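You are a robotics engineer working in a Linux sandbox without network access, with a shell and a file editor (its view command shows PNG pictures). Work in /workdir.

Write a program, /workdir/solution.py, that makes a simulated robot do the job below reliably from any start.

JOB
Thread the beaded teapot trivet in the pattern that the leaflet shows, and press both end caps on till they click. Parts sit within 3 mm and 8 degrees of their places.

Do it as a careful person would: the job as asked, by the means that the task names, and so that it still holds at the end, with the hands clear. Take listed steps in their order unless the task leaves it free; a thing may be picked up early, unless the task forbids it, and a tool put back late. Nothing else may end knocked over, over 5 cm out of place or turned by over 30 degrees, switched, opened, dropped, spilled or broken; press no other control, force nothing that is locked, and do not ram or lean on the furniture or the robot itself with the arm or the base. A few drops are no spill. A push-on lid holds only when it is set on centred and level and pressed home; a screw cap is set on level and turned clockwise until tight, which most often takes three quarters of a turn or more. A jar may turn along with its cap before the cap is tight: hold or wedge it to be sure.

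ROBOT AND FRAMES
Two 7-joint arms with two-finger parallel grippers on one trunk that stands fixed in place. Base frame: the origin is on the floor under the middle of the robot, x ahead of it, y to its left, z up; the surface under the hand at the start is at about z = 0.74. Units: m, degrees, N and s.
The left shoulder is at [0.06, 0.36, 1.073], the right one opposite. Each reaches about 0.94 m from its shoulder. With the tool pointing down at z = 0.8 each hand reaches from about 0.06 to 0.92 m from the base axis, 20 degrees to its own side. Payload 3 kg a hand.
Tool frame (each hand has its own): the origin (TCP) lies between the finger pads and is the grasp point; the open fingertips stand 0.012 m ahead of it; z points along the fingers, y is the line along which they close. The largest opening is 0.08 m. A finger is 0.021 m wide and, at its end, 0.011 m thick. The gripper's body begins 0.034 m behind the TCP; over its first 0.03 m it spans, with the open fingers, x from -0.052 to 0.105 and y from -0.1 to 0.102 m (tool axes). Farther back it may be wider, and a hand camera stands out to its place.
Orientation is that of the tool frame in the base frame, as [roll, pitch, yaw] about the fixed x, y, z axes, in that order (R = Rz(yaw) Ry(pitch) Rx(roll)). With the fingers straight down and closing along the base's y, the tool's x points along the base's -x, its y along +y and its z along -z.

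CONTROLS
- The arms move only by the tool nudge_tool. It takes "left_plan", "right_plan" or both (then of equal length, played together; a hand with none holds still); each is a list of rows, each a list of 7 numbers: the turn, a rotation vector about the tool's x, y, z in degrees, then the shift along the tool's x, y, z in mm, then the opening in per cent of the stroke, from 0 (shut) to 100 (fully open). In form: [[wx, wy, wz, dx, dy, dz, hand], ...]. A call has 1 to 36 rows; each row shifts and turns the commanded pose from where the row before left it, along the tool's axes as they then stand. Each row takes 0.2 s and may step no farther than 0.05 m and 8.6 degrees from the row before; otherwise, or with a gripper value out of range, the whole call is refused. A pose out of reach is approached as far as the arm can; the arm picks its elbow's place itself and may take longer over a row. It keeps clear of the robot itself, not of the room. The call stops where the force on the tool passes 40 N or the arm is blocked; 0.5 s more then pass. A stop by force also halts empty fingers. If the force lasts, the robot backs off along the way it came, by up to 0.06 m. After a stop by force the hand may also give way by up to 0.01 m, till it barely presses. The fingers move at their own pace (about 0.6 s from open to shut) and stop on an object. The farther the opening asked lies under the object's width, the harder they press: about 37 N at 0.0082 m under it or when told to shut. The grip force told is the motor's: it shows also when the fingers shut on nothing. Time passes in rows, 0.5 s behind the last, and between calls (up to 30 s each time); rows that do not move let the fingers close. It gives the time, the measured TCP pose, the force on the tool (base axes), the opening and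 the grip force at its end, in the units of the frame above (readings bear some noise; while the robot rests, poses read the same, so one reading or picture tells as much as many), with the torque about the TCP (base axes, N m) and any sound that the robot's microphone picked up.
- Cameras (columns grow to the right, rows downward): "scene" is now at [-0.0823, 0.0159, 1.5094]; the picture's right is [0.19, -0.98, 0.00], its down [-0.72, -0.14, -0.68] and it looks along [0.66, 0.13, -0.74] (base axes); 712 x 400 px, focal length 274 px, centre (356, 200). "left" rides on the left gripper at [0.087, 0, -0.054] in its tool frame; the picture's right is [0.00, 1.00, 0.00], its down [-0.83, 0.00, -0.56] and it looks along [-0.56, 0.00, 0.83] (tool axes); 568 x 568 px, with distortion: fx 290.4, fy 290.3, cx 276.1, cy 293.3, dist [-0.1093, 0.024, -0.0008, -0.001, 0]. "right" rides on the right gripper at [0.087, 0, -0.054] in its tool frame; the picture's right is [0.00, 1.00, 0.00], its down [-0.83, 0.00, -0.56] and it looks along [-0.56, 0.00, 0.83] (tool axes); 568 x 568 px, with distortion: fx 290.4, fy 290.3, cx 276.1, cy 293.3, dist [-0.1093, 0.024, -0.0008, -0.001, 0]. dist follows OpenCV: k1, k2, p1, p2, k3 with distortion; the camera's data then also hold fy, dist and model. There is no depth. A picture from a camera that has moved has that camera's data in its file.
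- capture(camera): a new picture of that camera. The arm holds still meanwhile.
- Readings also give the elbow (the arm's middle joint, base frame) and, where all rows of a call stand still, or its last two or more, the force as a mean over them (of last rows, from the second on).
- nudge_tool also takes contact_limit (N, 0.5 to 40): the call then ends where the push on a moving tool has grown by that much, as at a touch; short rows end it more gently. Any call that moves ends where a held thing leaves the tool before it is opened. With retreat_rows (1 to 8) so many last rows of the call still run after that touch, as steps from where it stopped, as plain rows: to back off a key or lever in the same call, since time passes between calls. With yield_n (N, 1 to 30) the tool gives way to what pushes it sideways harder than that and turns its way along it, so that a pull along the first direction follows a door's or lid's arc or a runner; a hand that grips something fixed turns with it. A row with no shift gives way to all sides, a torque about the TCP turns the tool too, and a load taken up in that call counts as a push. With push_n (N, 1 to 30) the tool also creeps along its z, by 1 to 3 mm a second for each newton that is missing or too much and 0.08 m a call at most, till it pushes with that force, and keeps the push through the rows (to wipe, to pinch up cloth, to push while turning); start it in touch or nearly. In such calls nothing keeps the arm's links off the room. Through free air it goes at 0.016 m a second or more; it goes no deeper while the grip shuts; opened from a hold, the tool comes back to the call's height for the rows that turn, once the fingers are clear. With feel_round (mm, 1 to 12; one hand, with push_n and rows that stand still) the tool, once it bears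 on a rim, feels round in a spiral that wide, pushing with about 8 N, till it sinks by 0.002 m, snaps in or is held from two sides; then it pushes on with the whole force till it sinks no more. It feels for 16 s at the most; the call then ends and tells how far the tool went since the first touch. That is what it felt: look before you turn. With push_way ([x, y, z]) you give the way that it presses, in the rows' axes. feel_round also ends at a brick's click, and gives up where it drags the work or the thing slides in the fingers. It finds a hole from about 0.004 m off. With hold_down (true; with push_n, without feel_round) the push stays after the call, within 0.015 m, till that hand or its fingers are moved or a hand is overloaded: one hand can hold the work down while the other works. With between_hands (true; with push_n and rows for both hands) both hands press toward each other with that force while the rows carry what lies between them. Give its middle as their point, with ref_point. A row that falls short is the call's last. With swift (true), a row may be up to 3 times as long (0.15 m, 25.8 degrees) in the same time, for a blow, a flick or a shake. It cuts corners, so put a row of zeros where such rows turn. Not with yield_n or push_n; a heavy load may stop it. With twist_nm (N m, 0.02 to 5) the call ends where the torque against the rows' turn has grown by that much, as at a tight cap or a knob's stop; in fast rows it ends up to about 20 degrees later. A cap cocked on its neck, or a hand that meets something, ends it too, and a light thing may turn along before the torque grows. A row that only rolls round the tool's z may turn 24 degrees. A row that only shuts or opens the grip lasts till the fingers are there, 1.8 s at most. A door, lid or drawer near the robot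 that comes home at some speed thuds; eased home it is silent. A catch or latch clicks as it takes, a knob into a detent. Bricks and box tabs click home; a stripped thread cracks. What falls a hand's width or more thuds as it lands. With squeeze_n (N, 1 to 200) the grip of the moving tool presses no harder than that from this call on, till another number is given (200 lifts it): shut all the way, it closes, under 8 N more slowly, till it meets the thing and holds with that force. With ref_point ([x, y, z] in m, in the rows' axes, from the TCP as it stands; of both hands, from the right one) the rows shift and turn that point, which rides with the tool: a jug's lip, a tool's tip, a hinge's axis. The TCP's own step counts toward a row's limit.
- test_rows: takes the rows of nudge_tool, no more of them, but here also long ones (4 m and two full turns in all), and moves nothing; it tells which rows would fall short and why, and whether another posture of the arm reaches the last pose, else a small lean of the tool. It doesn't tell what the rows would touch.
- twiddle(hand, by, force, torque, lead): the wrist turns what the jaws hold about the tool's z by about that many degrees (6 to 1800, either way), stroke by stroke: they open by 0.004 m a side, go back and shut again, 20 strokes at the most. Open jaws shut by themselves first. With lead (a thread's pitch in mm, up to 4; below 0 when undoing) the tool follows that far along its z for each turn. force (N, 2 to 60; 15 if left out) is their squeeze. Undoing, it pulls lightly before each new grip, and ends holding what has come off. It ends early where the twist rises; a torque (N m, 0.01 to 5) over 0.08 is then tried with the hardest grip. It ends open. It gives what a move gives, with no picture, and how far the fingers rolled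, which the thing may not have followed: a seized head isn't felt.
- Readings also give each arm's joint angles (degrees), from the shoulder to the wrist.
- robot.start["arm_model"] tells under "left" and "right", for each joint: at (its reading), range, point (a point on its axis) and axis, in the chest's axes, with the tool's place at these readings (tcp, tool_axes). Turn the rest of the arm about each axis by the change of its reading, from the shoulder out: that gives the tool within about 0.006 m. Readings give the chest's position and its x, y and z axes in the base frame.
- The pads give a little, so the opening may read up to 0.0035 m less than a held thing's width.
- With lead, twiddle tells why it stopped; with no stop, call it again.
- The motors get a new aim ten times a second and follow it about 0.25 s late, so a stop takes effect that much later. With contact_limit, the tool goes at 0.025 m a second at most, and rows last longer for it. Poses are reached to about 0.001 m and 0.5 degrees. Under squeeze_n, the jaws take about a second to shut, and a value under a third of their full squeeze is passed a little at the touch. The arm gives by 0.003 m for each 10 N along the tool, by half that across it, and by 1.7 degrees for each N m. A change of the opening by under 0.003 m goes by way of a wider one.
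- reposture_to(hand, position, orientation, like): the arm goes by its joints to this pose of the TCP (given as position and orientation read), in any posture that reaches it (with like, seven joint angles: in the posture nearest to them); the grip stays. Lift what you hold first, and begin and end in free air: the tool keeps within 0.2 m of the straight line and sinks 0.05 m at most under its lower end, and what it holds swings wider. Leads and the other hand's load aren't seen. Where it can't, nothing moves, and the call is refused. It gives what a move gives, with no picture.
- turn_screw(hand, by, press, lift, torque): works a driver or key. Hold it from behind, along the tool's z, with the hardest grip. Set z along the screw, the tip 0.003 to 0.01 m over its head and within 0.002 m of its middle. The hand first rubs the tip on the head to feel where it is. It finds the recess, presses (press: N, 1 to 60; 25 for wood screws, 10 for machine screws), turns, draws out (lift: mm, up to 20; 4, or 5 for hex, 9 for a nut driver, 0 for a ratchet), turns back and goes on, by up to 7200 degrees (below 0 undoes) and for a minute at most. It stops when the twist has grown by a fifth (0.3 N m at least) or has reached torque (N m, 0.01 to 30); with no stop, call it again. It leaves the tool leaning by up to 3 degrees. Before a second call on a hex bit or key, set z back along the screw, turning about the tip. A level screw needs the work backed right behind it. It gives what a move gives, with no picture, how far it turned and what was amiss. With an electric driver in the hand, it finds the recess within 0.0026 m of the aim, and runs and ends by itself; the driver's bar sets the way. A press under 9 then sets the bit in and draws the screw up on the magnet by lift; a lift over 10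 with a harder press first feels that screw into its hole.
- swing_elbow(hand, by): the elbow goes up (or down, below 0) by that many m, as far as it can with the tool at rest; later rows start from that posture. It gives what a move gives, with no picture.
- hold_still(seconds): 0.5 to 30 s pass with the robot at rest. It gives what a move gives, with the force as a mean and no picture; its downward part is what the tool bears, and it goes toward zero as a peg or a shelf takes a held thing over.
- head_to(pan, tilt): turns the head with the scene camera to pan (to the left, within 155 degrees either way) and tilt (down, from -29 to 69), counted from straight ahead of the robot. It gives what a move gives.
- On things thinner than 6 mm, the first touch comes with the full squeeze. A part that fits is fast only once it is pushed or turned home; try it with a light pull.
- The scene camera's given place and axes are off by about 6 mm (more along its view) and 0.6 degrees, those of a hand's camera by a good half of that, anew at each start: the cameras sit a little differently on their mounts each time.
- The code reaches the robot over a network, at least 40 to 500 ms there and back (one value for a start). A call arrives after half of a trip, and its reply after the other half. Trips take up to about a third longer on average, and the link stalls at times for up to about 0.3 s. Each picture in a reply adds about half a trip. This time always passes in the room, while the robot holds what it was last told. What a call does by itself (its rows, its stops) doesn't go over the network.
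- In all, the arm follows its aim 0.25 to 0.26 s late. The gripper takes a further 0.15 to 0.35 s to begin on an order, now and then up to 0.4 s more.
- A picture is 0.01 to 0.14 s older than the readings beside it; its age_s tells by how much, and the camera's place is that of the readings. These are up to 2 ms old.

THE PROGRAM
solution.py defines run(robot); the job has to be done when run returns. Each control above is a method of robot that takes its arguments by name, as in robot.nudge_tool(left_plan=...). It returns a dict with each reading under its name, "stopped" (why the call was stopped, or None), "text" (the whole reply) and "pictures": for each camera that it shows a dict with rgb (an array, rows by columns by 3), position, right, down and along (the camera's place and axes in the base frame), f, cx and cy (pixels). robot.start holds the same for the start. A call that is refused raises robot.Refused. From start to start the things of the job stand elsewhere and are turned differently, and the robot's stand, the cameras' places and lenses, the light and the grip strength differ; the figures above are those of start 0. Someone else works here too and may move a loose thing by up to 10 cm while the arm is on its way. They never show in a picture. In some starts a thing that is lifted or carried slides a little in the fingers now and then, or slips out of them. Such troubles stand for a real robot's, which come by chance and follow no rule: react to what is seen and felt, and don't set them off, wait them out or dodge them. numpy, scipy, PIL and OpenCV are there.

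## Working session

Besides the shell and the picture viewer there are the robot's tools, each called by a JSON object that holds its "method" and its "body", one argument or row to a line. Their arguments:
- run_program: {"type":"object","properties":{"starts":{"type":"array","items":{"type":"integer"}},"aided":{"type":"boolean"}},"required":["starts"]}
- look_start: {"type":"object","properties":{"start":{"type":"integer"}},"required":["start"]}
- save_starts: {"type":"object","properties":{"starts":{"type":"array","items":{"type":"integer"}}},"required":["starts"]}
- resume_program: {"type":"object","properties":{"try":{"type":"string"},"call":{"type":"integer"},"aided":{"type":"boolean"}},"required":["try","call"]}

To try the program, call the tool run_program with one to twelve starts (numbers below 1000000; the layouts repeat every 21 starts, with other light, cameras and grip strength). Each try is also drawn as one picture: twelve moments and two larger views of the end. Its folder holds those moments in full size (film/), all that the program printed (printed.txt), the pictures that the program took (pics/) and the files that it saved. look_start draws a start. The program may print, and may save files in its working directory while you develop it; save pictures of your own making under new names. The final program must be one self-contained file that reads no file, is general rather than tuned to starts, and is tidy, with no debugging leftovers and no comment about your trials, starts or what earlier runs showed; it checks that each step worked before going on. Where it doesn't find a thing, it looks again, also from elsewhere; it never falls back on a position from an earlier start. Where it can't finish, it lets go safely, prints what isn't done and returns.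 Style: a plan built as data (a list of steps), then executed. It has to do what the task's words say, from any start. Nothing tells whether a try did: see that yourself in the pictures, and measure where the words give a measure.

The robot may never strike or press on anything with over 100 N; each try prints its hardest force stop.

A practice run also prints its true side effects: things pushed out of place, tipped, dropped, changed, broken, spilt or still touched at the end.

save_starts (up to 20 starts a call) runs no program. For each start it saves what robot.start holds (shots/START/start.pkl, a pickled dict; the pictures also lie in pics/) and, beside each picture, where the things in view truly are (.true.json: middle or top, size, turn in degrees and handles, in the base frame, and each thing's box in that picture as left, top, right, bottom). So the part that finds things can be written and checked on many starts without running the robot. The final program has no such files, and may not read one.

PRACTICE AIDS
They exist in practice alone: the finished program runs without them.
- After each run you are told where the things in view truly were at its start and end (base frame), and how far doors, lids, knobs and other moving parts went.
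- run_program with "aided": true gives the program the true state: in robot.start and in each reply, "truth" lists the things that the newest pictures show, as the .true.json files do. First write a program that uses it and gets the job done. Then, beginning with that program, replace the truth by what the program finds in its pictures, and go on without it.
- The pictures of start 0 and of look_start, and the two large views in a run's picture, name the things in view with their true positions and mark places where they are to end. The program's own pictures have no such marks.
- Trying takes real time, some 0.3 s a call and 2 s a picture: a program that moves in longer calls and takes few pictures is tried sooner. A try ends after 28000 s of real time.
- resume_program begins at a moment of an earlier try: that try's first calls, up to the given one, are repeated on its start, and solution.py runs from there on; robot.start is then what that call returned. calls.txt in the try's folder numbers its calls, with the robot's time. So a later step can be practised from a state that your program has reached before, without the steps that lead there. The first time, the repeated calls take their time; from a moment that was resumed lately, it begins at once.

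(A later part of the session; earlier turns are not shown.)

```bash
cd /workdir; cat src/a_head.py src/b_view.py
```

```text
"""Threads the beaded teapot trivet as its leaflet shows and presses both end caps on.

Lengths are in m, angles in degrees, positions in the base frame.  A hand's pose is
[x, y, z, yaw, pitch, roll], with all angles zero for fingers that point straight down.
"""
from contextlib import suppress
from dataclasses import dataclass, field
from itertools import combinations, islice, product

import cv2
import numpy as np
from scipy.optimize import least_squares
from scipy.spatial import KDTree
from scipy.spatial.transform import Rotation

# ---------------------------------------------------------------- the kit


@dataclass(frozen=True)
class Kind:
    """A sort of part.  `tint` is its colour against the board's: log red/green, blue/green and green."""
    name: str
    shape: str
    width: float
    height: float
    tint: tuple


RED = Kind("red bead", "bead", 0.0244, 0.022, (1.30, -0.17, -1.05))
CREAM = Kind("cream bead", "bead", 0.0244, 0.022, (0.38, -0.17, 0.15))
BLACK = Kind("black bead", "bead", 0.0244, 0.022, (0.31, 0.06, -1.20))
GREEN = Kind("green bead", "bead", 0.0244, 0.022, (-0.40, -0.33, -0.30))
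CAP = Kind("end cap", "cap", 0.0197, 0.018, (0.68, -0.37, -0.80))
PALE_BAR = Kind("thin pale bar", "bar", 0.020, 0.010, (0.55, -0.57, 0.00))
DARK_BAR = Kind("thick dark bar", "bar", 0.020, 0.016, (0.72, -0.41, -0.70))
ROD = Kind("rod", "rod", 0.006, 0.0, (0.57, -0.57, -0.25))
BEAD_KINDS = (RED, CREAM, BLACK, GREEN)
ROUND_KINDS = (*BEAD_KINDS, CAP)
BAR_KINDS = (PALE_BAR, DARK_BAR)

TABLE_Z = 0.740
BOARD_Z = 0.752
BOARD_HALF = np.array([0.180, 0.410])
JIG_HALF = np.array([0.030, 0.091])
JIG_Z = 0.765
BASE_Z = 0.768
BAR_LENGTH = 0.150
CAP_PROFILE = np.array([(7.8, -7.6), (9.0, -5.4), (9.8, -2.2), (10.0, 0.0), (9.7, 2.5), (8.9, 4.8), (7.6, 6.7),
                        (5.8, 8.2), (3.7, 9.3), (1.3, 9.8)]) / 1000  # radius and height
HOLE_RADIUS = 0.0038
ROD_RADIUS = 0.003
ROD_OFFSETS = np.array([0.054, 0.018, -0.018, -0.054])
ROD_TIPS = np.array([0.8945, 0.880, 0.880, 0.8945])

# What stands on and behind the board, measured from the board's middle.
JIG_PLACE = np.array([-0.030, 0.0])
PEGS = [(x, side * y) for x in (0.0, -0.060, -0.120) for y in (0.165, 0.223, 0.281) for side in (-1, 1)
        if (x, y) != (0.0, 0.281)]
ROPES = [(0.213, 0.057, 0.281, 0.0078), (0.213, 0.041, 0.299, 0.0032), (0.213, -0.327, -0.014, 0.0078),
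         (0.213, -0.346, 0.004, 0.0032), (0.243, -0.203, 0.203, 0.0078)]  # x, from y, to y, radius
LEAFLET_X = 0.300

# The leaflet, from the bottom up: a part and its rod, counted from the left; a bar goes on all four.
PATTERN = [(RED, 0), (CREAM, 1), (CREAM, 2), (RED, 3),
           (BLACK, 0), (GREEN, 1), (GREEN, 2), (BLACK, 3),
           (PALE_BAR, None),
           (BLACK, 0), (GREEN, 1), (GREEN, 2), (BLACK, 3),
           (RED, 0), (CREAM, 1), (CREAM, 2), (RED, 3),
           (DARK_BAR, None),
           (CAP, 0), (CAP, 3)]

# ---------------------------------------------------------------- geometry

UP = np.array([0.0, 0.0, 1.0])
DOWN = np.diag([-1.0, 1.0, -1.0])


def unit(v):
    v = np.asarray(v, float)
    return v / np.maximum(np.linalg.norm(v, axis=-1, keepdims=True), 1e-12)


def dot(a, b):
    return np.sum(a * b, axis=-1)


def wrap(angle):
    return (angle + 180.0) % 360.0 - 180.0


def angle_between(a, b):
    return np.degrees(np.arccos(np.clip(dot(a, b), -1, 1)))


def across(direction):
    """Two unit vectors square to a direction and to each other."""
    first = unit(np.cross(direction, [0.36, 0.93, 0.07]))
    return first, np.cross(direction, first)


def circle(direction, count):
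    """Unit vectors evenly round a direction."""
    first, second = across(direction)
    angle = np.arange(count)[:, None] * 2 * np.pi / count
    return first[..., None, :] * np.cos(angle) + second[..., None, :] * np.sin(angle)


def all_ways(count):
    """Unit vectors spread evenly over all directions."""
    height, angle = 1 - (2 * np.arange(count) + 1) / count, np.arange(count) * np.pi * (3 - np.sqrt(5))
    return np.column_stack([np.sqrt(1 - height ** 2) * np.cos(angle), np.sqrt(1 - height ** 2) * np.sin(angle), height])


WAYS = all_ways(3000)


def nearest_rotation(matrix):
    u, _, vt = np.linalg.svd(matrix)
    return u @ vt


def plane_grid(low, high, z, step):
    x, y = np.meshgrid(np.arange(low[0], high[0], step), np.arange(low[1], high[1], step), indexing="ij")
    return np.stack([x, y, np.full_like(x, z)], -1)


def tool_axes(pose):
    return Rotation.from_euler("ZYX", np.asarray(pose)[..., 3:], degrees=True).as_matrix() @ DOWN


def pose_from(position, axes, yaw_near):
    yaw, pitch, roll = Rotation.from_matrix(axes @ DOWN).as_euler("ZYX", degrees=True)
    return np.array([*position, yaw_near + wrap(yaw - yaw_near), pitch, roll])


def shifted(pose, shift):
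    return np.concatenate([pose[..., :3] + shift, pose[..., 3:]], axis=-1)


def at_height(pose, z):
    return shifted(pose, UP * (z - pose[..., 2:3]))


def hand_boxes(gap, closed_gap=None):
    """The hand as boxes in its tool frame, [low corner, high corner].  The fingers sweep to `closed_gap`."""
    inner, face = (gap if closed_gap is None else closed_gap) / 2, gap / 2
    finger = np.array([[[-0.0095, inner, -0.008], [0.0095, face + 0.0150, 0.0115]],
                       [[-0.0105, inner, -0.016], [0.0105, face + 0.0210, -0.008]],
                       [[-0.0105, inner + 0.004, -0.036], [0.0105, face + 0.0265, -0.016]]])
    other = finger * [1, -1, 1]
    body = np.array([[[-0.032, -0.102, -0.050], [0.032, 0.102, -0.034]],
                     [[-0.040, -0.103, -0.110], [0.040, 0.103, -0.042]],
                     [[-0.051, -0.072, -0.110], [0.051, 0.072, -0.050]],
                     [[0.078, -0.016, -0.081], [0.111, 0.016, -0.046]],
                     [[0.020, -0.012, -0.105], [0.100, 0.012, -0.066]],
                     [[-0.035, -0.100, -0.155], [0.035, 0.100, -0.110]],
                     [[-0.046, -0.046, -0.160], [0.046, 0.046, -0.110]]])
    return np.concatenate([finger, np.stack([other.min(1), other.max(1)], 1), body])


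def crosses_box(start, ends, box):
    """Whether the lines from a point to other points pass through a box."""
    span = ends - start
    span = np.where(np.abs(span) < 1e-9, 1e-9, span)
    first, second = (box[0] - start) / span, (box[1] - start) / span
    enter, leave = np.minimum(first, second).max(-1), np.maximum(first, second).min(-1)
    return (enter < leave) & (enter < 1) & (leave > 0)
# ---------------------------------------------------------------- cameras

CAMERA_PLACE = np.array([0.087, 0.0, -0.054])
CAMERA_AXES = nearest_rotation(np.column_stack([[0, 1, 0], [-0.8271, 0, -0.5621], [-0.5621, 0, 0.8271]]))
TINT_SPREAD = np.array([0.17, 0.11, 0.45])


class View:
    """One picture with its camera.  `mount` corrects how a hand's camera really sits."""

    def __init__(self, picture, mount=None, gap=0.08):
        self.rgb = picture["rgb"].astype(np.float32)
        self.focal = np.array([picture["f"], picture.get("fy", picture["f"])])
        self.centre = np.array([picture["cx"], picture["cy"]])
        self.dist = np.array(picture.get("dist", np.zeros(5)), float)
        self.given_axes = nearest_rotation(np.column_stack([picture[k] for k in ("right", "down", "along")]))
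        self.given_place = np.array(picture["position"], float)
        self.tool_axes = self.given_axes @ CAMERA_AXES.T
        self.tool_place = self.given_place - self.tool_axes @ CAMERA_PLACE
        self.gap = gap
        self.blockers = []
        self.tints = None
        self.set_mount(np.zeros(6) if mount is None else mount)

    def set_mount(self, mount):
        self.axes = self.given_axes @ Rotation.from_rotvec(mount[:3]).as_matrix()
        self.place = self.given_place + self.given_axes @ mount[3:]

    def pixels(self, points):
        """Pixels of points, and whether each lies in the picture."""
        local = (points - self.place) @ self.axes
        depth = np.maximum(local[..., 2], 1e-4)
        x, y = local[..., 0] / depth, local[..., 1] / depth
        r2 = np.minimum(x * x + y * y, 9.0)
        k1, k2, p1, p2, k3 = self.dist
        scale = 1 + r2 * (k1 + r2 * (k2 + r2 * k3))
        u = self.focal[0] * (x * scale + 2 * p1 * x * y + p2 * (r2 + 2 * x * x)) + self.centre[0]
        v = self.focal[1] * (y * scale + p1 * (r2 + 2 * y * y) + 2 * p2 * x * y) + self.centre[1]
        rows, columns = self.rgb.shape[:2]
        inside = (u > 1) & (u < columns - 2) & (v > 1) & (v < rows - 2)
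        return np.stack([u, v], -1), inside

    def sample(self, image, points):
        """The image's values where the points appear."""
        uv, _ = self.pixels(points)
        flat = np.clip(uv, -9, 9999).reshape(-1, 2).astype(np.float32)
        count = len(flat)
        flat = np.pad(flat, ((0, 512 - count % 512), (0, 0))).reshape(-1, 512, 2)
        values = cv2.remap(image, flat, None, cv2.INTER_LINEAR, borderMode=cv2.BORDER_REPLICATE)
        return values.reshape(-1, *image.shape[2:])[:count].reshape(uv.shape[:-1] + image.shape[2:])

    def to_tool(self, points):
        return (points - self.tool_place) @ self.tool_axes

    def from_tool(self, points):
        return points @ self.tool_axes.T + self.tool_place

    def sees(self, points):
        """Whether points lie in the picture, with neither the hand nor the trivet in front of them."""
        clear = self.pixels(points)[1]
        for box in hand_boxes(self.gap)[:7]:
            clear = clear & ~crosses_box(self.to_tool(self.place), self.to_tool(points), box)
        for box in self.blockers:
            clear = clear & ~crosses_box(self.place, points, box)
        return clear

    def on_plane(self, ray, z):
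        return self.place + ray * (z - self.place[2]) / min(ray[2], -1e-3)

    def teal(self):
        hsv = cv2.cvtColor(cv2.GaussianBlur(self.rgb, (0, 0), 1.0) / 255, cv2.COLOR_RGB2HSV)
        hue, saturation, value = np.moveaxis(hsv, -1, 0)
        return ((hue > 140) & (hue < 215) & (saturation > 0.14) & (value > 0.14)).astype(np.float32)

    def balance(self, board, reference=None):
        """Turns the colours into tints against the board's colour, which it returns."""
        grid = plane_grid(board - BOARD_HALF, board + BOARD_HALF, BOARD_Z, 0.006)
        grid = grid[self.pixels(grid)[1] & (self.sample(self.teal(), grid) > 0.9)]
        if len(grid) > 30 or reference is None:
            reference = np.median(self.sample(self.rgb, grid), axis=0) if len(grid) else self.rgb.mean((0, 1))
        red, green, blue = np.moveaxis(np.log((cv2.GaussianBlur(self.rgb, (0, 0), 0.7) + 4) / (reference + 4)), -1, 0)
        self.tints = np.dstack([red - green, blue - green, green]).astype(np.float32)
        return reference


def likeness(tints, kind):
    """How much tints look like a kind of part, from 0 to 1."""
    return np.exp(-0.5 * np.sum(((tints - kind.tint) / TINT_SPREAD) ** 2, axis=-1)).astype(np.float32)


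def find_board(views, step):
    """The middle of the teal work board, or None."""
    grid = plane_grid((0.2, -0.8), (1.2, 0.9), BOARD_Z, step)
    teal, seen = np.zeros(grid.shape[:2]), np.zeros(grid.shape[:2])
    for view in views:
        inside = view.pixels(grid)[1]
        teal += inside * view.sample(view.teal(), grid)
        seen += inside
    share = np.minimum(2.5 * teal / np.maximum(seen, 1), 1)
    size = np.round(2 * BOARD_HALF / step).astype(int)
    cover = cv2.blur(np.where(seen > 0, share, 0.5), (size[1], size[0]), borderType=cv2.BORDER_CONSTANT)
    best = np.unravel_index(cover.argmax(), cover.shape)
    return grid[best][:2] - (1 - size % 2) * step / 2 if cover[best] > 0.6 else None
```

```bash
cd /workdir; cat src/c_round.py src/d_frame.py
```

```text
# ---------------------------------------------------------------- seeing beads and caps


def edge_strength(colours, per_pixel):
    """Contrast per pixel along the last but one axis, with a change of hue counted double."""
    slope = np.gradient(colours, axis=-2) * per_pixel
    grey = slope.mean(-1, keepdims=True)
    return np.sqrt(grey[..., 0] ** 2 + 4 * np.sum((slope - grey) ** 2, axis=-1))


def fit_circle(view, centre, normal, radius, slack, roughness):
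    """Fits a circle in a plane to the picture's edges: its middle, its radius, and the share of it that shows."""
    spokes = 60
    pixel = np.linalg.norm(centre - view.place) / view.focal[0]
    angle = np.arange(spokes) * 2 * np.pi / spokes
    design = np.column_stack([np.cos(angle), np.sin(angle), np.ones(spokes)])
    index = np.arange(spokes)
    tolerance = max(0.4 * pixel, roughness)
    for band in (max(slack, 3 * pixel), max(0.1 * radius, 2.5 * pixel)):
        radii = radius + np.arange(-band, band + pixel / 8, pixel / 4)
        colours = view.sample(view.rgb, centre + circle(normal, spokes)[:, None] * np.maximum(radii, 0)[:, None])
        colours = cv2.GaussianBlur(colours, (0, 0), sigmaX=2.0, sigmaY=0.6, borderType=cv2.BORDER_REPLICATE)
        edge = edge_strength(colours, 4)
        steps = np.linspace(-band, band, 21)
        trials = np.array(list(product(steps, steps, radius + steps[6:15])))
        trials = trials[np.hypot(trials[:, 0], trials[:, 1]) + np.abs(trials[:, 2] - radius) <= band]
        columns = np.round((trials @ design.T - radii[0]) / (pixel / 4)).astype(int).clip(0, len(radii) - 1)
        fit = trials[np.sqrt(edge)[index, columns].mean(1).argmax()]
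        peak = (edge * np.exp(-((radii - (design @ fit)[:, None]) / (2 * pixel)) ** 2)).argmax(1)
        for _ in range(4):
            peak = peak.clip(1, len(radii) - 2)
            peak += np.argmax([edge[index, peak + k] for k in (-1, 0, 1)], axis=0) - 1
        peak = peak.clip(1, len(radii) - 2)
        before, top, after = (edge[index, peak + k] for k in (-1, 0, 1))
        found = radii[peak] + np.clip(0.5 * (after - before) / (2 * top - before - after + 1e-6), -1, 1) * pixel / 4
        for _ in range(6):
            weight = np.minimum(top / 4, 1) / (1 + ((found - design @ fit) / tolerance) ** 2)
            fit = np.linalg.lstsq(design * weight[:, None], found * weight, rcond=None)[0]
        first, second = across(normal)
        centre, radius = centre + fit[0] * first + fit[1] * second, max(fit[2], pixel)
    return centre, radius, np.mean((np.abs(found - design @ fit) < 2 * tolerance) & (top > 1.5))


@dataclass
class Sighting:
    """A round part's outline in one picture: the way to its middle, and how far its size says it is."""
    kind: Kind
    view: View
    local_ray: np.ndarray
    distance: float
    support: float

    @property
    def ray(self):
        return self.view.axes @ self.local_ray

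    @property
    def point(self):
        return self.view.place + self.ray * self.distance

    def miss(self, point):
        return np.linalg.norm(np.cross(point - self.view.place, self.ray))

    def is_clear(self):
        rim = self.point + circle(self.ray, 12) * self.kind.width / 2
        return (self.support > 0.74 and self.view.sees(rim).mean() > 0.8
                and blob_score(self.view, self.kind, self.point) > 0.3)


def fit_outline(view, kind, centre, slack=0.0037):
    """Fits the outline of a bead or cap near where it is thought to be."""
    roughness = 0.0003 if kind is CAP else 0.00025
    centre, radius, support = fit_circle(view, centre, unit(centre - view.place), kind.width / 2, slack, roughness)
    distance = kind.width / 2 / np.sin(np.arctan(radius / np.linalg.norm(centre - view.place)))
    return Sighting(kind, view, unit(centre - view.place) @ view.axes, distance, support)


def blob_score(view, kind, centres):
    """How far parts at these places would have their colour just inside their outline and another outside."""
    outward = circle(unit(centres - view.place), 16) * kind.width / 2
    core, inner, outer = (view.sample(view.tints, centres[..., None, :] + outward * k) for k in (0.4, 0.78, 1.22))
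    change = 1 - np.exp(-0.5 * np.sum(((inner - outer) / (0.14, 0.12, 0.28)) ** 2, axis=-1))
    rim = np.sqrt(likeness(inner, kind)) * change
    return rim.mean(-1) * np.sqrt(np.sqrt(likeness(core, kind)).mean(-1))


def on_board(board, places, inset=0.0):
    return np.all(np.abs(places[..., :2] - board) < BOARD_HALF - inset, axis=-1)


def resting_height(kind, board, places):
    """The height of the middle of a round part that lies at these places."""
    return np.where(on_board(board, places, -0.003), BOARD_Z + kind.height / 2, TABLE_Z + kind.width / 2)


def peaks(places, score, least, apart):
    """The best places in turn, each well apart from the better ones."""
    while len(places) and score.max() > least:
        place = places[score.argmax()]
        yield place
        keep = np.linalg.norm(places - place, axis=1) > apart
        places, score = places[keep], score[keep]


def search_grid(view, board, step, reach=0.40):
    """Places on the board and on the table round it that a picture shows from near enough."""
    grid = plane_grid(board - BOARD_HALF - (0.01, 0.12), board + BOARD_HALF + (0.12, 0.12), BOARD_Z, step)
    return grid[(np.linalg.norm(grid - view.place, axis=-1) < reach) & view.pixels(grid)[1]]


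def find_round_parts(view, board, taken, kinds=ROUND_KINDS):
    """All beads and caps that one picture shows.  `taken` tells of places where none can lie."""
    grid = search_grid(view, board, 0.0025)
    grid[:, 2] = resting_height(RED, board, grid)
    found = []
    for kind in kinds:
        places = grid[view.sample(cv2.GaussianBlur(likeness(view.tints, kind), (0, 0), 4), grid) > 0.2]
        places = places[view.sees(places) & ~taken(places)]
        for place in peaks(places, blob_score(view, kind, places), 0.3, 0.016):
            sighting = fit_outline(view, kind, place)
            if abs(sighting.distance / np.linalg.norm(place - view.place) - 1) < 0.12 and sighting.is_clear():
                found.append(sighting)
    return found


def locate(sightings, board):
    """Where the lines of sight meet, drawn toward the height at which the part would rest."""
    last = sightings[-1]
    guess = last.view.on_plane(last.ray, BOARD_Z + 0.006)
    height = resting_height(last.kind, board, guess)
    rows, values = [UP / 0.0015], [height / 0.0015]
    for sighting in sightings:
        for side in across(sighting.ray):
            rows.append(side / (0.002 * sighting.distance))
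            values.append(rows[-1] @ sighting.view.place)
        rows.append(sighting.ray / (0.04 * sighting.distance))
        values.append(rows[-1] @ sighting.point)
    return np.linalg.lstsq(np.array(rows), np.array(values), rcond=None)[0]


def hole_showing(kind, centre, view, ways):
    """For a hole that opens in each of these ways: how well the camera would see it, and how dark it is there."""
    depth, radius = (0.0078, 0.003) if kind is CAP else (0.0106, HOLE_RADIUS)
    mouths = centre + depth * ways
    inner, outer = (view.sample(view.tints[..., 2], mouths[:, None] + circle(ways, 12) * radius * k) for k in (0.6, 1.55))
    facing = np.clip(dot(ways, unit(view.place - mouths)) - 0.2, 0, 0.5)
    return facing * view.sees(mouths) * 0.2 / np.linalg.norm(centre - view.place), np.sort(outer - inner, axis=1)[:, :8].mean(1)


def bead_axis(kind, centre, views):
    """A bead's axis, and how well its hole shows."""
    weights, contrasts = np.swapaxes([hole_showing(kind, centre, view, sign * WAYS) for view in views for sign in (-1, 1)], 0, 1)
    score = np.sum(weights * contrasts, axis=0) / (weights.sum(0) + 0.2)
    weight = np.maximum(score - 0.8 * score.max(), 0) * (WAYS @ WAYS[score.argmax()] > 0.95)
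    axis = unit(weight @ WAYS + 1e-9 * WAYS[score.argmax()])
    return axis * np.sign(axis[2]), score.max()


def outline_misfit(view, centre, axes):
    """How badly a cap's outline against the board fits each of these axes."""
    count = 40
    angle = np.arange(count) * 2 * np.pi / count
    ring, radii = circle(unit(centre - view.place), count), np.arange(0.005, 0.0145, 0.0001)
    points = centre + ring[:, None] * radii[:, None]
    red = view.sample(view.tints[..., 0], points)
    inner, outer = np.median(red[:, :20]), red[:, -12:].mean(1, keepdims=True)
    share = np.maximum.accumulate(((red - outer) / np.maximum(inner - outer, 0.05))[:, ::-1], axis=1)
    seen = radii[0] + np.clip(3 * share - 1, 0, 1).sum(1) * 0.0001
    clear = (inner - outer[:, 0] > 0.4) & (np.abs(outer[:, 0]) < 0.2) & view.sees(points[:, -1])
    cosines = (axes @ ring.T)[..., None]
    extent = (cosines * CAP_PROFILE[:, 1] + np.sqrt(np.maximum(1 - cosines ** 2, 0)) * CAP_PROFILE[:, 0]).max(-1)
    expected = (extent[:, None] / np.maximum(np.cos(angle[:, None] - angle), 0.01)).min(-1)
    design = np.column_stack([np.ones(count), np.cos(angle), np.sin(angle)]) * clear[:, None]
    misses = (seen - expected) * clear
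    return np.log1p(((misses - misses @ design @ np.linalg.pinv(design)) / 0.0002) ** 2).sum(1)


def cap_axis(centre, views):
    """A cap's axis from its hole to its dome, and how much better that fits the pictures than upright does."""
    axes = np.vstack([UP, WAYS[WAYS[:, 2] < 0.75][::2]])
    misfit = np.zeros(len(axes))
    for view in views:
        middle = view.place + (ray := fit_outline(view, CAP, centre).ray) * (ray @ (centre - view.place))
        weight, contrast = hole_showing(CAP, middle, view, -axes)
        misfit += outline_misfit(view, middle, axes) + 40 * weight * (0.25 - np.clip(contrast, 0, 0.8))
    return axes[misfit.argmin()], misfit[0] - misfit.min()


def calibrate(sightings, board):
    """How a hand's camera sits on its mount, from beads on the board seen from several sides."""
    places, pairs = [], []
    for sighting in sightings:
        place = sighting.view.on_plane(sighting.ray, BOARD_Z + sighting.kind.height / 2)
        if sighting.kind is CAP or not on_board(board, place, 0.01):
            continue
        same = [i for i, (kind, p) in enumerate(places) if kind is sighting.kind and np.linalg.norm(p - place) < 0.022]
        if not same:
            places.append((sighting.kind, place))
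        pairs.append((same[0] if same else len(places) - 1, sighting))
    if len(pairs) - len(places) < 8:
        return None
    index = np.array([i for i, _ in pairs])
    axes = np.array([s.view.given_axes for _, s in pairs])
    origins = np.array([s.view.given_place for _, s in pairs])
    rays = np.array([s.local_ray for _, s in pairs])
    guess = np.array([place for _, place in places])

    def misses(values):
        mount, points = values[:6], guess + values[6:].reshape(-1, 3)
        local = np.einsum("nij,ni->nj", axes, points[index] - origins) - mount[3:]
        angles = np.cross(unit(local @ Rotation.from_rotvec(mount[:3]).as_matrix()), rays)
        return np.concatenate([angles.ravel() / 0.0008, values[8::3] / 0.0003, mount / 0.02])

    rough = least_squares(misses, np.zeros(6 + guess.size), loss="soft_l1", x_scale=1e-3).x
    return least_squares(misses, rough, loss="cauchy", x_scale=1e-3).x[:6]
# ---------------------------------------------------------------- seeing the rods and the bars


def row_way(frame):
    """The direction of the row of rods.  A frame is [x, y, turn] of that row's middle."""
    return np.array([-np.sin(np.radians(frame[2])), np.cos(np.radians(frame[2])), 0.0])


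def rod_point(frame, rod, z):
    return np.array([frame[0], frame[1], z]) + ROD_OFFSETS[rod] * row_way(frame)


def fit_frame(views, guess, covered, search):
    """Finds the row of rods within `search` of a guess, from their sides above the heights `covered`."""
    step = 0.00025
    shifts = np.arange(-1.5 * search - 0.012, 1.5 * search + 0.012, step)
    half = round(ROD_RADIUS / step)
    responses, slopes = [], []
    for view, rod in product(views, range(4)):
        heights = np.arange(ROD_TIPS[rod] - 0.006, max(covered[rod] + 0.002, ROD_TIPS[rod] - 0.07), -0.003)
        points = np.array([rod_point(guess, rod, z) for z in heights]).reshape(-1, 3)
        points = points[view.sees(points) & (np.linalg.norm(points - view.place, axis=1) < 0.3)]
        points = points[unit(view.place - points)[:, 2] < 0.95]
        if len(points):
            sideways = unit(np.cross(points - view.place, UP))
            line = points[:, None] + sideways[:, None] * shifts[:, None]
            colours = cv2.GaussianBlur(view.sample(view.rgb, line), (0, 0), sigmaX=1.5, sigmaY=0.6)
            edge = edge_strength(colours, 1.0)
            wood = likeness(view.sample(view.tints, line), ROD) ** 0.3
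            responses.append(np.sqrt(np.roll(edge, half, 1) * np.roll(edge, -half, 1)) * wood)
            swing = np.radians(np.cross(UP, ROD_OFFSETS[rod] * row_way(guess)))
            slopes.append(np.column_stack([sideways[:, :2], sideways @ swing]))
    if not responses:
        return None
    responses, slopes = np.concatenate(responses), np.concatenate(slopes)
    index = np.arange(len(slopes))
    moves = np.arange(-search, search + 1e-6, 0.001)
    trials = np.array(list(product(moves, moves, np.arange(-4.0, 4.1))))
    columns = np.round((trials @ slopes.T - shifts[0]) / step).astype(int).clip(0, len(shifts) - 1)
    fit = trials[np.sqrt(responses)[index, columns].mean(1).argmax()]
    near = responses ** 2 * (np.abs(shifts - (slopes @ fit)[:, None]) < 0.0015)
    strength = np.sqrt(near.max(1))
    near = np.maximum(near - 0.5 * near.max(1, keepdims=True), 0) + 1e-12
    found = near @ shifts / near.sum(1)
    for _ in range(6):
        weight = np.minimum(strength / 3, 1) / (1 + ((found - slopes @ fit) / 0.0004) ** 2)
        hold = np.diag([0.3, 0.3, 0.0003])
        fit = np.linalg.lstsq(np.vstack([slopes * weight[:, None], hold]), np.r_[found * weight, 0, 0, 0], rcond=None)[0]
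    note('frame', guess + fit, len(weight), np.mean(weight > 0.5), np.median(np.abs(found - slopes @ fit)))
    return guess + fit if np.mean(weight > 0.5) > 0.35 and np.sum(weight > 0.5) > 20 else None


def bar_axes(way, normal=UP):
    """A bar's own axes: along its length, across it, and through its holes."""
    side = unit(np.cross(normal, way))
    return np.column_stack([way, side, np.cross(way, side)])


def hole_mouths(kind, centre, axes):
    return centre + ROD_OFFSETS[:, None] * axes[..., None, :, 0] + kind.height / 2 * axes[..., None, :, 2]


def hole_score(view, kind, mouths, normal=UP):
    """How far the picture has dark spots in a bar's wood at these places."""
    ring = circle(normal, 12)
    inner, outer = (view.sample(view.tints, mouths[..., None, :] + ring * radius) for radius in (0.0018, 0.0066))
    contrast = np.sort(outer[..., 2] - inner[..., 2], axis=-1)[..., :8].mean(-1)
    return np.clip(contrast / 0.5, 0, 1) * np.sqrt(likeness(outer, kind)).mean(-1)


def find_bar(view, kind, board, taken):
    """A bar that lies flat, by its row of holes: middle and axes, or None."""
    grid = search_grid(view, board, 0.0015, reach=0.36)
    grid[:, 2] = BOARD_Z + kind.height
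    places = grid[view.sample(cv2.GaussianBlur(likeness(view.tints, kind), (0, 0), 4), grid) > 0.15]
    places = places[view.sees(places) & ~taken(places)]
    holes = np.array(list(islice(peaks(places, hole_score(view, kind, places), 0.2, 0.012), 20)))
    best, least = None, 2.9
    for first, second in combinations(holes, 2):
        span = np.linalg.norm(second - first)
        for apart in (1, 2, 3):
            if abs(span / (apart * 0.036) - 1) > 0.12:
                continue
            pitch = (second - first) / apart
            for before in range(4 - apart):
                mouths = first + (np.arange(4)[:, None] - before) * pitch
                hit = np.linalg.norm(mouths[:, None] - holes, axis=-1).min(1) < 0.004
                body = mouths.mean(0) + np.array([-1.9, -1, 0, 1, 1.9])[:, None] * pitch
                wood = np.sqrt(likeness(view.sample(view.tints, body), kind))
                score = hit.sum() + wood.mean() - 0.6
                if score > least and (hit.all() or wood[[0, -1]].min() > 0.45 and view.sees(body).all()):
                    middle = view.place + (mouths.mean(0) - view.place) * 0.036 / np.linalg.norm(pitch)
                    best, least = (middle - UP * kind.height / 2, bar_axes(unit(pitch))), score
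    return best


def sight_holes(view, kind, centre, axes, slack=0.003):
    """The holes of a bar that show near where they are thought to be: [(hole's number, line of sight)]."""
    found = []
    for number, mouth in enumerate(hole_mouths(kind, centre, axes)):
        rim = mouth + circle(axes[:, 2], 8) * 0.005
        if view.sees(rim).all() and unit(view.place - mouth) @ axes[:, 2] > 0.33:
            steps = np.arange(-slack, slack + 1e-6, 0.001)
            near = mouth + np.array(list(product(steps, steps))) @ axes[:, :2].T
            score = hole_score(view, kind, near, axes[:, 2])
            weight = np.maximum(score - 0.9 * score.max(), 0) + 1e-9
            middle, radius, support = fit_circle(view, weight @ near / weight.sum(), axes[:, 2], HOLE_RADIUS, 0.0015, 0.0002)
            if score.max() > 0.15 and support > 0.6 and abs(radius / HOLE_RADIUS - 1) < 0.3:
                found.append((number, view.place, unit(middle - view.place)))
    return found


def fit_bar(kind, centre, axes, holes, leeway):
    """Moves a bar so that its holes lie on the lines of sight.  `leeway` is how far it may shift and turn."""
    numbers, places, rays = (np.array(column) for column in zip(*holes))

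    def moved(values):
        return centre + axes @ values[:3], axes @ Rotation.from_rotvec([0, *values[3:]], degrees=True).as_matrix()

    def misses(values):
        angles = np.cross(unit(hole_mouths(kind, *moved(values * leeway))[numbers] - places), rays)
        return np.concatenate([angles.ravel() / 0.0015, values])

    centre_now, axes_now = moved(least_squares(misses, np.zeros(5), loss="cauchy").x * leeway)
    missed = np.linalg.norm(np.cross(hole_mouths(kind, centre_now, axes_now)[numbers] - places, rays), axis=1)
    return centre_now, axes_now, [hole for hole, miss in zip(holes, missed) if miss < 0.0015]


def bar_end_heights(view, kind, frame, seat):
    """How far each half of a threaded bar is above its seat, by its far edge; None where that is not seen."""
    way, middle = row_way(frame), np.array([frame[0], frame[1], seat])
    back = np.cross(way, UP)
    back *= np.sign(back @ (middle - view.place))
    lifts = np.arange(-0.008, 0.09, 0.0005)
    heights = []
    for side in (1, -1):
        edge = middle + side * np.linspace(0.025, 0.07, 15)[:, None] * way + (back * kind.width + UP * kind.height) / 2
        points = edge[:, None] + lifts[:, None] * UP
        inside, outside = (likeness(view.sample(view.tints, points + back * k), kind) ** 0.15 for k in (-0.001, 0.001))
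        score = np.median((inside - outside) * view.sees(points), axis=0)
        weight = np.maximum(score - 0.8 * score.max(), 0) * (np.abs(lifts - lifts[score.argmax()]) < 0.005)
        heights.append(weight @ lifts / weight.sum() if score.max() > 0.3 else None)
    return heights
```

```bash
cd /workdir; cat src/e_arm.py src/f_world.py
```

```text
# ---------------------------------------------------------------- arms

UPPER_ARM, UPPER_ARM_SLANT, FOREARM, FOREARM_SLANT = 0.3266, 14.6, 0.3927, 12.1
WRIST_BACK, WRIST_OFFSET = 0.207, 0.088
MAX_SPAN = 0.714
STROKE = 0.080
FINGERTIP = 0.0115
TRAVEL_Z = 0.935
GENTLE, FIRM = 3, 200  # squeezes; a round part that slips from a hard squeeze shoots away


class Trouble(Exception):
    """A step did not work; it may be tried again after a new look."""


class DeadEnd(Trouble):
    """A step did not work, and another try would change nothing."""


class Arm:
    """One arm: what it reaches, how it moves, and what its camera sees."""

    def __init__(self, robot, name):
        self.robot, self.name = robot, name
        self.side = 1.0 if name == "left" else -1.0
        self.reply = robot.start
        self.shoulder = np.add(robot.start["chest position"], robot.start["arm_model"][name]["point"][0])
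        self.pose = self.measured(0.0)
        self.opening = min(self.gap, STROKE)
        self.mount = np.zeros(6)
        self.error = self.misreading = np.zeros(3)
        self.rest = np.array([0.40, self.side * 0.44, 1.04, 0, 0, 0])
        self.max_span = MAX_SPAN
        self.clicks = 0

    def reading(self, key):
        return self.reply[f"{self.name}_{key}"]

    @property
    def gap(self):
        return self.reading("finger_gap")

    def measured(self, yaw_near):
        axes = Rotation.from_euler("xyz", self.reading("orientation"), degrees=True).as_matrix()
        return pose_from(self.reading("position"), axes, yaw_near)

    def posture(self, poses, swivel=0.0):
        """Wrist centre, forearm direction and the wrist's outward direction; with the elbow up, or swung aside."""
        along = tool_axes(poses)[..., 2]
        back = poses[..., :3] - WRIST_BACK * along
        forearm = back - self.shoulder
        for _ in range(5):
            outward = unit(forearm - dot(forearm, along)[..., None] * along)
            wrist = back - WRIST_OFFSET * outward
            line = unit(wrist - self.shoulder)
            span = np.linalg.norm(wrist - self.shoulder, axis=-1, keepdims=True)
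            cosine = (span ** 2 + FOREARM ** 2 - UPPER_ARM ** 2) / (2 * span * FOREARM)
            dip = np.arccos(np.clip(cosine, -1, 1)) + np.radians(FOREARM_SLANT)
            up = unit(UP - line * line[..., 2:])
            up = up * np.cos(np.radians(swivel)) + np.cross(line, up) * np.sin(np.radians(swivel))
            forearm = line * np.cos(dip) - up * np.sin(dip)
        return wrist, forearm, outward

    def joints(self, poses):
        """The joint angles with the elbow up, and the distance from the shoulder to the wrist."""
        wrist, forearm, outward = self.posture(poses)
        axes = tool_axes(poses)
        span = np.linalg.norm(wrist - self.shoulder, axis=-1)
        heading = np.degrees(np.arctan2(forearm[..., 1], forearm[..., 0]))
        cosine = (span ** 2 - UPPER_ARM ** 2 - FOREARM ** 2) / (2 * UPPER_ARM * FOREARM)
        elbow = np.degrees(np.arccos(np.clip(cosine, -1, 1))) + UPPER_ARM_SLANT + FOREARM_SLANT
        level, hinge = np.cross(UP, forearm), np.cross(forearm, axes[..., 2])
        roll = np.degrees(np.arctan2(dot(np.cross(hinge, level), forearm), dot(hinge, level)))
        twist = np.degrees(np.arctan2(-dot(outward, axes[..., 1]), -dot(outward, axes[..., 0])))
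        twist += 360 * np.round((poses[..., 3] - heading - twist) / 360)
        return np.stack([-self.side * heading, angle_between(forearm, UP) - elbow, 0 * span, elbow, self.side * roll,
                         angle_between(forearm, axes[..., 2]), self.side * twist], axis=-1), span

    def reaches(self, poses, spare=0.0, least_bend=17):
        joints, span = self.joints(poses)
        bend = joints[..., 5] + 14 * np.all(np.abs(poses[..., 4:]) < 2, axis=-1)
        return (span < self.max_span - spare) & (span > 0.27) & (bend > least_bend) & (np.abs(joints[..., 6] + 45) < 152)

    def send(self, rows, **options):
        self.reply = self.robot.nudge_tool(**{f"{self.name}_plan": rows}, **options)
        self.clicks += any(sound in str(self.reply.get("heard")) for sound in ("snap", "click"))
        return self.reply

    def line_to(self, goal, step):
        """Poses along a straight line that ease off toward its end."""
        turn = np.linalg.norm(goal[3:] - self.pose[3:]) + 0.3 * np.abs(goal[4:] - self.pose[4:]).sum()
        length = max(np.linalg.norm(goal[:3] - self.pose[:3]) / step, turn / 7.5, 1e-6)
        tail = [share for share in (0.5, 0.2, 0.06) if share < 0.6 * length]
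        while sum(tail) > 0.8 * length:
            tail.pop(0)
        count = int(np.ceil(length - sum(tail)))
        shares = np.cumsum([(length - sum(tail)) / count] * count + tail) / length
        return self.pose + shares[:, None] * (goal - self.pose)

    def follow(self, path, **options):
        """Moves through poses, one to a row.  True if it got to the last, False if it was stopped or fell short."""
        for first in range(0, len(path), 36):
            poses = np.vstack([self.pose, path[first:first + 36]])
            axes = tool_axes(poses)
            turns = Rotation.from_matrix(axes[:-1].transpose(0, 2, 1) @ axes[1:]).as_rotvec(degrees=True)
            shifts = np.einsum("nij,ni->nj", axes[:-1], np.diff(poses[:, :3], axis=0)) * 1000
            grip = np.full((len(turns), 1), 100 * self.opening / STROKE)
            reply = self.send(np.hstack([turns, shifts, grip]).tolist(), **options)
            now = self.measured(poses[-1, 3])
            astray = np.linalg.norm(now[:3] - poses[-1, :3]) > 0.012 or np.abs(now[3:] - poses[-1, 3:]).max() > 4
            if reply["stopped"] or "out of reach" in reply["text"] or astray:
                self.pose = self.measured((poses[-1, 3] + self.pose[3]) / 2)
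                return False
            self.pose = poses[-1]
        return True

    def move(self, goal, step=0.04, **options):
        return self.follow(self.line_to(np.asarray(goal, float), step), **options)

    def set_opening(self, opening, squeeze=FIRM):
        self.opening = float(np.clip(opening, 0.0, STROKE))
        self.send([[0, 0, 0, 0, 0, 0, 100 * self.opening / STROKE]] * 2, squeeze_n=squeeze)

    def push(self, force, shift):
        """From a touch, presses straight down while the hand shifts, and then lifts off."""
        axes, grip = tool_axes(self.pose), 100 * self.opening / STROKE
        shares = np.r_[np.zeros(5), np.full(20, 1 / 20), 0] if shift.any() else np.zeros(8)
        self.send([[0, 0, 0, *(share * shift @ axes * 1000), grip] for share in shares], push_n=force, push_way=list(-UP @ axes))
        note('push', force, self.reply.get("heard"), self.reading('contact_force'), self.reading('position'), self.reply['stopped'])
        self.send([[0, 0, 0, *(5 * UP @ axes), grip]] * 7)
        self.pose = self.measured(self.pose[3])

    def raise_elbow(self):
        """Wide turns of the wrist take the elbow aside, where the arm reaches less and is in its own way."""
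        if abs(self.reading("joint angles")[2]) > 30:
            before = self.reading("joint angles")
            self.reply = self.robot.swing_elbow(hand=self.name, by=0.3)
            note('elbow', self.name, before, self.reading("joint angles"), np.subtract(self.reading('position'), self.pose[:3]) * 1000)

    def centre_elbow(self):
        """Brings the elbow right to the top, where it is known how near the wrist comes to things."""
        if abs(self.reading("joint angles")[2]) > 4:
            before = self.reading("joint angles")
            orientation = Rotation.from_matrix(tool_axes(self.pose)).as_euler("xyz", degrees=True)
            with suppress(self.robot.Refused):
                self.reply = self.robot.reposture_to(hand=self.name, position=self.pose[:3].tolist(), orientation=orientation.tolist(),
                                                     like=self.joints(self.pose)[0].tolist())
            note('centred', self.name, before, self.reading("joint angles"), np.subtract(self.reading('position'), self.pose[:3]) * 1000)

    def look(self):
        """Takes a picture; its camera also tells where the hand truly is."""
        view = View(self.robot.capture(camera=self.name)["pictures"][self.name], self.mount, self.gap)
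        self.error = view.tool_place - self.pose[:3]
        self.misreading = view.tool_place - self.reading("position")
        return view

    def true_place(self):
        return self.reading("position") + self.misreading

    def aim(self, pose):
        """What to command for the hand to be at a pose near its last picture."""
        return shifted(pose, -self.error)

    def go(self, goal, step=0.04):
        """Moves through free air, where nothing ought to stop the hand."""
        for _ in range(3):
            if self.move(goal, step):
                return
            if self.reply["stopped"]:
                raise Trouble(f"the {self.name} hand was stopped: {self.reply['stopped']}")
        self.max_span -= 0.002
        raise Trouble(f"the {self.name} hand did not get there")

    def rise(self, step=0.03):
        if self.pose[2] < TRAVEL_Z - 0.003:
            self.go(at_height(self.pose, TRAVEL_Z), step)

    def travel(self, goal, elbow_up=False):
        """Goes up, across above the trivet, and down to a pose; by way of a nearer place if the reach asks it."""
        self.rise()
        self.raise_elbow()
        above = at_height(goal, max(goal[2], TRAVEL_Z))
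        path = self.pose + np.linspace(0.05, 0.95, 19)[:, None] * (above - self.pose)
        if not self.reaches(path, spare=-0.002, least_bend=5).all():
            near = self.shoulder + unit((above[:3] - self.shoulder) * [1, 1, 0]) * 0.58
            near[2] = max(above[2], self.pose[2])
            for pose in (self.pose, above):
                self.go(np.array([*near, np.clip(pose[3] * self.side, -180, 60) * self.side, 0, 0]))
        self.go(above)
        if above[2] > goal[2]:
            self.raise_elbow()
            if elbow_up:
                self.centre_elbow()
            self.go(goal, 0.03)

    def viewpoint(self, target, yaw, pitch, distance, lowest=TRAVEL_Z, slant=22):
        """A pose within reach from which the camera has the target in the clear part of its picture."""
        pose = np.array([0, 0, 0, yaw, pitch, 0], float)
        sight = CAMERA_PLACE + distance * np.array([-np.sin(np.radians(slant)), 0.0, np.cos(np.radians(slant))])
        pose[:3] = target - tool_axes(pose) @ sight
        pose[2] = max(pose[2], lowest)
        inward = unit((self.shoulder - pose[:3]) * [1, 1, 0])
        for pull in np.arange(0.0, 0.3, 0.01):
            if self.reaches(shifted(pose, pull * inward), spare=0.01):
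                return shifted(pose, pull * inward)
        return None

    @property
    def parked(self):
        return np.linalg.norm(self.pose[:3] - self.rest[:3]) < 0.02

    def park(self):
        if not self.parked:
            self.travel(self.rest)
# ---------------------------------------------------------------- what is where


@dataclass(eq=False)
class Part:
    """A loose part.  The last of its axes runs through its hole; a bar's first runs along it."""
    kind: Kind
    centre: np.ndarray
    axes: np.ndarray = field(default_factory=lambda: np.eye(3))
    evidence: list = field(default_factory=list)
    last_view: View = None
    inspected: bool = False
    credit: float = 0.0

    @property
    def tilt(self):
        return angle_between(self.axes[:, 2], UP)

    @property
    def is_upright(self):
        return self.tilt < (3.5 if self.kind.shape == "bar" else 14)

    @property
    def size(self):
        return np.array([BAR_LENGTH if self.kind.shape == "bar" else self.kind.width, self.kind.width, self.kind.height])

    @property
    def upright_size(self):
        """How tall the part is as it lies."""
        if self.kind.shape == "bar":
            return np.abs(self.axes[2, 1:]) @ (self.kind.width, self.kind.height)
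        return self.kind.height if self.is_upright else self.kind.width

    @property
    def grip_width(self):
        return self.kind.height if self.kind.shape == "bar" and self.tilt > 45 else self.kind.width

    @property
    def grip_width_in_hand(self):
        return self.kind.height if self.kind.shape == "bar" and abs(self.axes[1, 2]) > 0.7 else self.kind.width

    @property
    def trust(self):
        if self.kind.shape == "bar":
            return 3.0
        return self.credit + sum(4 * (s.support - 0.7) * min(2 * blob_score(s.view, s.kind, s.point), 1) for s in self.evidence)

    def set_axis(self, axis):
        self.axes = np.column_stack([*across(axis), axis])

    def judge_axis(self, views):
        """Finds how a bead or cap lies.  A bead that hides its hole is on its side."""
        if self.kind is CAP:
            axis, score = cap_axis(self.centre, views)
            note('axis', self.kind.name, axis, round(score, 2), len(views))
            self.set_axis(axis if score > 5 + 2 * len(views) else UP)
        else:
            axis, score = bead_axis(self.kind, self.centre, views)
            note('axis', self.kind.name, axis, round(score, 2), len(views))
            self.set_axis(axis if score > 0.25 else unit([0.0, 1.0, 0.01]))
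        if self.is_upright:
            self.set_axis(UP)

    def square_in_hand(self):
        """What closing fingers do to a part given in the tool frame: they centre it, and square a bar."""
        self.centre[1] = 0.0
        if self.kind.shape == "bar":
            way = unit(self.axes[:, 0] * [1, 0, 1])
            closing = 1 + np.abs(self.axes[1, 1:]).argmax()
            pressed = np.array([0.0, np.sign(self.axes[1, closing]), 0.0])
            self.axes = bar_axes(way, pressed if closing == 2 else np.cross(way, pressed))

    def settle(self):
        """How a part comes to lie when it is let go of on the board."""
        self.credit = 1.0
        if self.kind.shape == "bar":
            way = unit(self.axes[:, 0] * [1, 1, 0])
            self.axes = bar_axes(way, UP if self.tilt < 45 else np.cross(way, UP))
        elif self.tilt < 25:
            self.set_axis(UP)

    def spheres(self, margin):
        """The part as spheres [x, y, z, radius]."""
        if self.kind.shape != "bar":
            return np.array([[*self.centre, self.kind.width / 2 + margin]])
        half = self.size / 2 - 0.002
        local = np.array(list(product(np.linspace(-1, 1, 26), np.linspace(-1, 1, 3), (-1, 1)))) * half
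        return spheres(self.centre + local @ self.axes.T, 0.0025 + margin)


def spheres(points, radius):
    points = np.asarray(points, float).reshape(-1, 3)
    return np.column_stack([points, np.full(len(points), radius)])


def line(start, end, step=0.004):
    return np.linspace(start, end, int(np.linalg.norm(np.subtract(end, start)) / step) + 2)


def seat_of(step):
    """The height of the middle of the pattern's part at this step, once it is on."""
    kind, rod = PATTERN[step]
    below = [k.height for k, r in PATTERN[:step] if r is None or r == (rod or 0)]
    return BASE_Z + sum(below) + kind.height / 2


class World:
    """The board, the row of rods with what is on it, and the loose parts."""

    def __init__(self, board):
        self.board = board
        self.frame = np.array([*(board + JIG_PLACE), 0.0])
        self.done = 0
        self.parts = []
        self.failed = []
        self.last_place = {}

    def seated(self, step):
        """The part of a step of the pattern, in its place on the rods."""
        kind, rod = PATTERN[step]
        if rod is None:
            return Part(kind, np.array([*self.frame[:2], seat_of(step)]), bar_axes(row_way(self.frame)))
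        return Part(kind, rod_point(self.frame, rod, seat_of(step)))

    def covered(self):
        """Up to what height each rod is filled."""
        return [BASE_Z + sum(k.height for k, r in PATTERN[:self.done] if r in (None, rod)) for rod in range(4)]

    def trivet_box(self):
        low = np.array([self.frame[0] - 0.013, self.frame[1] - 0.078, BASE_Z])
        return np.array([low, [low[0] + 0.026, low[1] + 0.156, max(self.covered()) + 0.001]])

    def wanted(self, kind):
        return sum(k is kind for k, _ in PATTERN[self.done:])

    def loose(self, kind):
        """The parts of a kind that are surely there, the best seen first."""
        parts = sorted((p for p in self.parts if p.kind is kind), key=lambda p: -p.trust)
        return [p for p in parts if p.trust > 0.9][:self.wanted(kind)]

    def all_loose(self):
        return [part for kind in ROUND_KINDS + BAR_KINDS for part in self.loose(kind)]

    def missing(self):
        return [kind for kind in ROUND_KINDS + BAR_KINDS if len(self.loose(kind)) < self.wanted(kind)]

    def forget(self, part):
        self.parts.remove(part)
        self.last_place[part.kind] = part.centre

    def in_jig(self, places):
        return np.all(np.abs(places[..., :2] - self.board - JIG_PLACE) < JIG_HALF + 0.004, axis=-1)

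    def taken(self, places):
        """Places where the jig or a bar is, so that no bead or cap can be."""
        taken = self.in_jig(places)
        for bar in (p for p in self.parts if p.kind.shape == "bar"):
            offset = (places - bar.centre) * [1, 1, 0]
            along = offset @ bar.axes[:, 0]
            aside = np.linalg.norm(offset - along[..., None] * bar.axes[:, 0], axis=-1)
            taken = taken | (np.abs(along) < BAR_LENGTH / 2 + 0.004) & (aside < 0.015)
        return taken

    def notice(self, views):
        """Brings the loose parts up to date with new pictures."""
        for kind in BAR_KINDS:
            if self.wanted(kind):
                self.notice_bar(kind, views)
        for view in views:
            self.notice_round_parts(view)

    def notice_round_parts(self, view):
        for sighting in find_round_parts(view, self.board, self.taken):
            near = [p for p in self.parts if p.kind is sighting.kind and sighting.miss(p.centre) < 0.012]
            part = min(near, key=lambda p: sighting.miss(p.centre), default=None)
            if part is None:
                part = Part(sighting.kind, sighting.point)
                self.parts.append(part)
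            elif part.last_view is view:
                continue
            elif sighting.miss(part.centre) > 0.003:
                if sighting.support < 0.85:
                    continue
                part.evidence, part.inspected = [], False
            part.evidence = part.evidence[-5:] + [sighting]
            part.centre, part.last_view = locate(part.evidence, self.board), view
        for part in [p for p in self.parts if p.kind.shape != "bar" and p.last_view is not view]:
            if self.in_plain_sight(view, part, part.centre) and blob_score(view, part.kind, part.centre) < 0.15:
                self.forget(part)

    def in_plain_sight(self, view, part, point):
        """Whether nothing that is known hides a point of a part from a camera."""
        ray, distance = unit(point - view.place), np.linalg.norm(point - view.place)
        others = self.standing([p for p in self.parts if p is not part], self.done)
        offsets = others[:, :3] - view.place
        hides = (np.linalg.norm(np.cross(offsets, ray), axis=1) < others[:, 3] + 0.002) & (offsets @ ray < distance)
        return distance < 0.33 and ray[2] < -0.5 and not hides.any() and view.sees(point + circle(ray, 8) * 0.012).all()

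    def notice_bar(self, kind, views):
        known = next((p for p in self.parts if p.kind is kind), None)
        leeway = np.array([0.01, 0.01, 0.002, 2.0, 8.0])

        def confirmed(centre, axes, slack):
            holes = [hole for view in views if np.linalg.norm(view.place - centre) < 0.36
                     for hole in sight_holes(view, kind, centre, axes, slack)]
            level = bar_axes(unit(axes[:, 0] * [1, 1, 0]))
            resting = np.array([*centre[:2], BOARD_Z + kind.height / 2 if centre[2] > BOARD_Z else centre[2]])
            return fit_bar(kind, resting, level, holes, leeway) if holes else (centre, axes, [])

        def count(holes):
            return len({number for number, _, _ in holes})

        if known is not None and known.tilt < 30:
            centre, axes, holes = confirmed(known.centre, known.axes, 0.004)
            expected = sum(any(self.in_plain_sight(view, known, mouth) for view in views)
                           for mouth in hole_mouths(kind, known.centre, known.axes))
            if count(holes) >= max(2, expected):
                known.centre, known.axes, known.last_view = centre, axes, views[-1]
                return
            if expected < 2:
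                return
        guesses = [guess for view in views if (guess := find_bar(view, kind, self.board, self.in_jig))]
        fits = [confirmed(centre, axes, 0.006) for centre, axes in guesses]
        centre, axes, holes = max(fits, key=lambda fit: len(fit[2]), default=(None, None, []))
        if count(holes) >= 3:
            self.parts = [p for p in self.parts if p is not known] + [Part(kind, centre, axes, last_view=views[-1])]
        elif known is not None and known.tilt < 30:
            self.forget(known)

    def standing(self, parts, steps):
        """The rods, the pattern's first steps on them, and loose parts, as spheres with a safety margin."""
        rods = [spheres(line(rod_point(self.frame, rod, BASE_Z), rod_point(self.frame, rod, tip - 0.002), 0.005), 0.0055)
                for rod, tip in enumerate(ROD_TIPS)]
        return np.concatenate(rods + [self.seated(step).spheres(0.002) for step in range(steps)]
                              + [part.spheres(0.001) for part in parts])

    def fixtures(self):
        """The jig and the pegs as spheres."""
        middle = self.board + JIG_PLACE
        jig = [[*(middle + (JIG_HALF - 0.002) * (u, v)), JIG_Z - 0.002]
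               for u, v in product(np.linspace(-1, 1, 7), np.linspace(-1, 1, 29))]
        pegs = [[*(self.board + peg), BOARD_Z + 0.003] for peg in PEGS]
        return np.concatenate([spheres(jig, 0.0035), spheres(pegs, 0.0045)])

    def surroundings(self):
        """The ropes and the board's edges as spheres."""
        x, y = self.board
        ropes = [spheres(line([x + dx, y + start, TABLE_Z + 0.0078], [x + dx, y + end, TABLE_Z + 0.0078]), radius)
                 for dx, start, end, radius in ROPES]
        corners = [[*(self.board + BOARD_HALF * sign), BOARD_Z] for sign in ((-1, -1), (1, -1), (1, 1), (-1, 1))]
        return np.concatenate(ropes + [spheres(line(a, b, 0.006), 0.0005) for a, b in zip(corners, corners[1:])])

    def distance_to_rods(self, part):
        rods = np.array([rod_point(self.frame, rod, 0.0)[:2] for rod in range(4)])
        return np.linalg.norm(part.spheres(0)[:, None, :2] - rods, axis=-1).min()

    def obstacles(self, without, finished=False, loose=True):
        """All that a hand must keep clear of; with the trivet as it is now, or as it will be."""
        others = [part for part in self.parts if loose and part is not without]
        steps = len(PATTERN) - 1 if finished else self.done
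        return np.concatenate([self.standing(others, steps), self.fixtures(), self.surroundings()])
```

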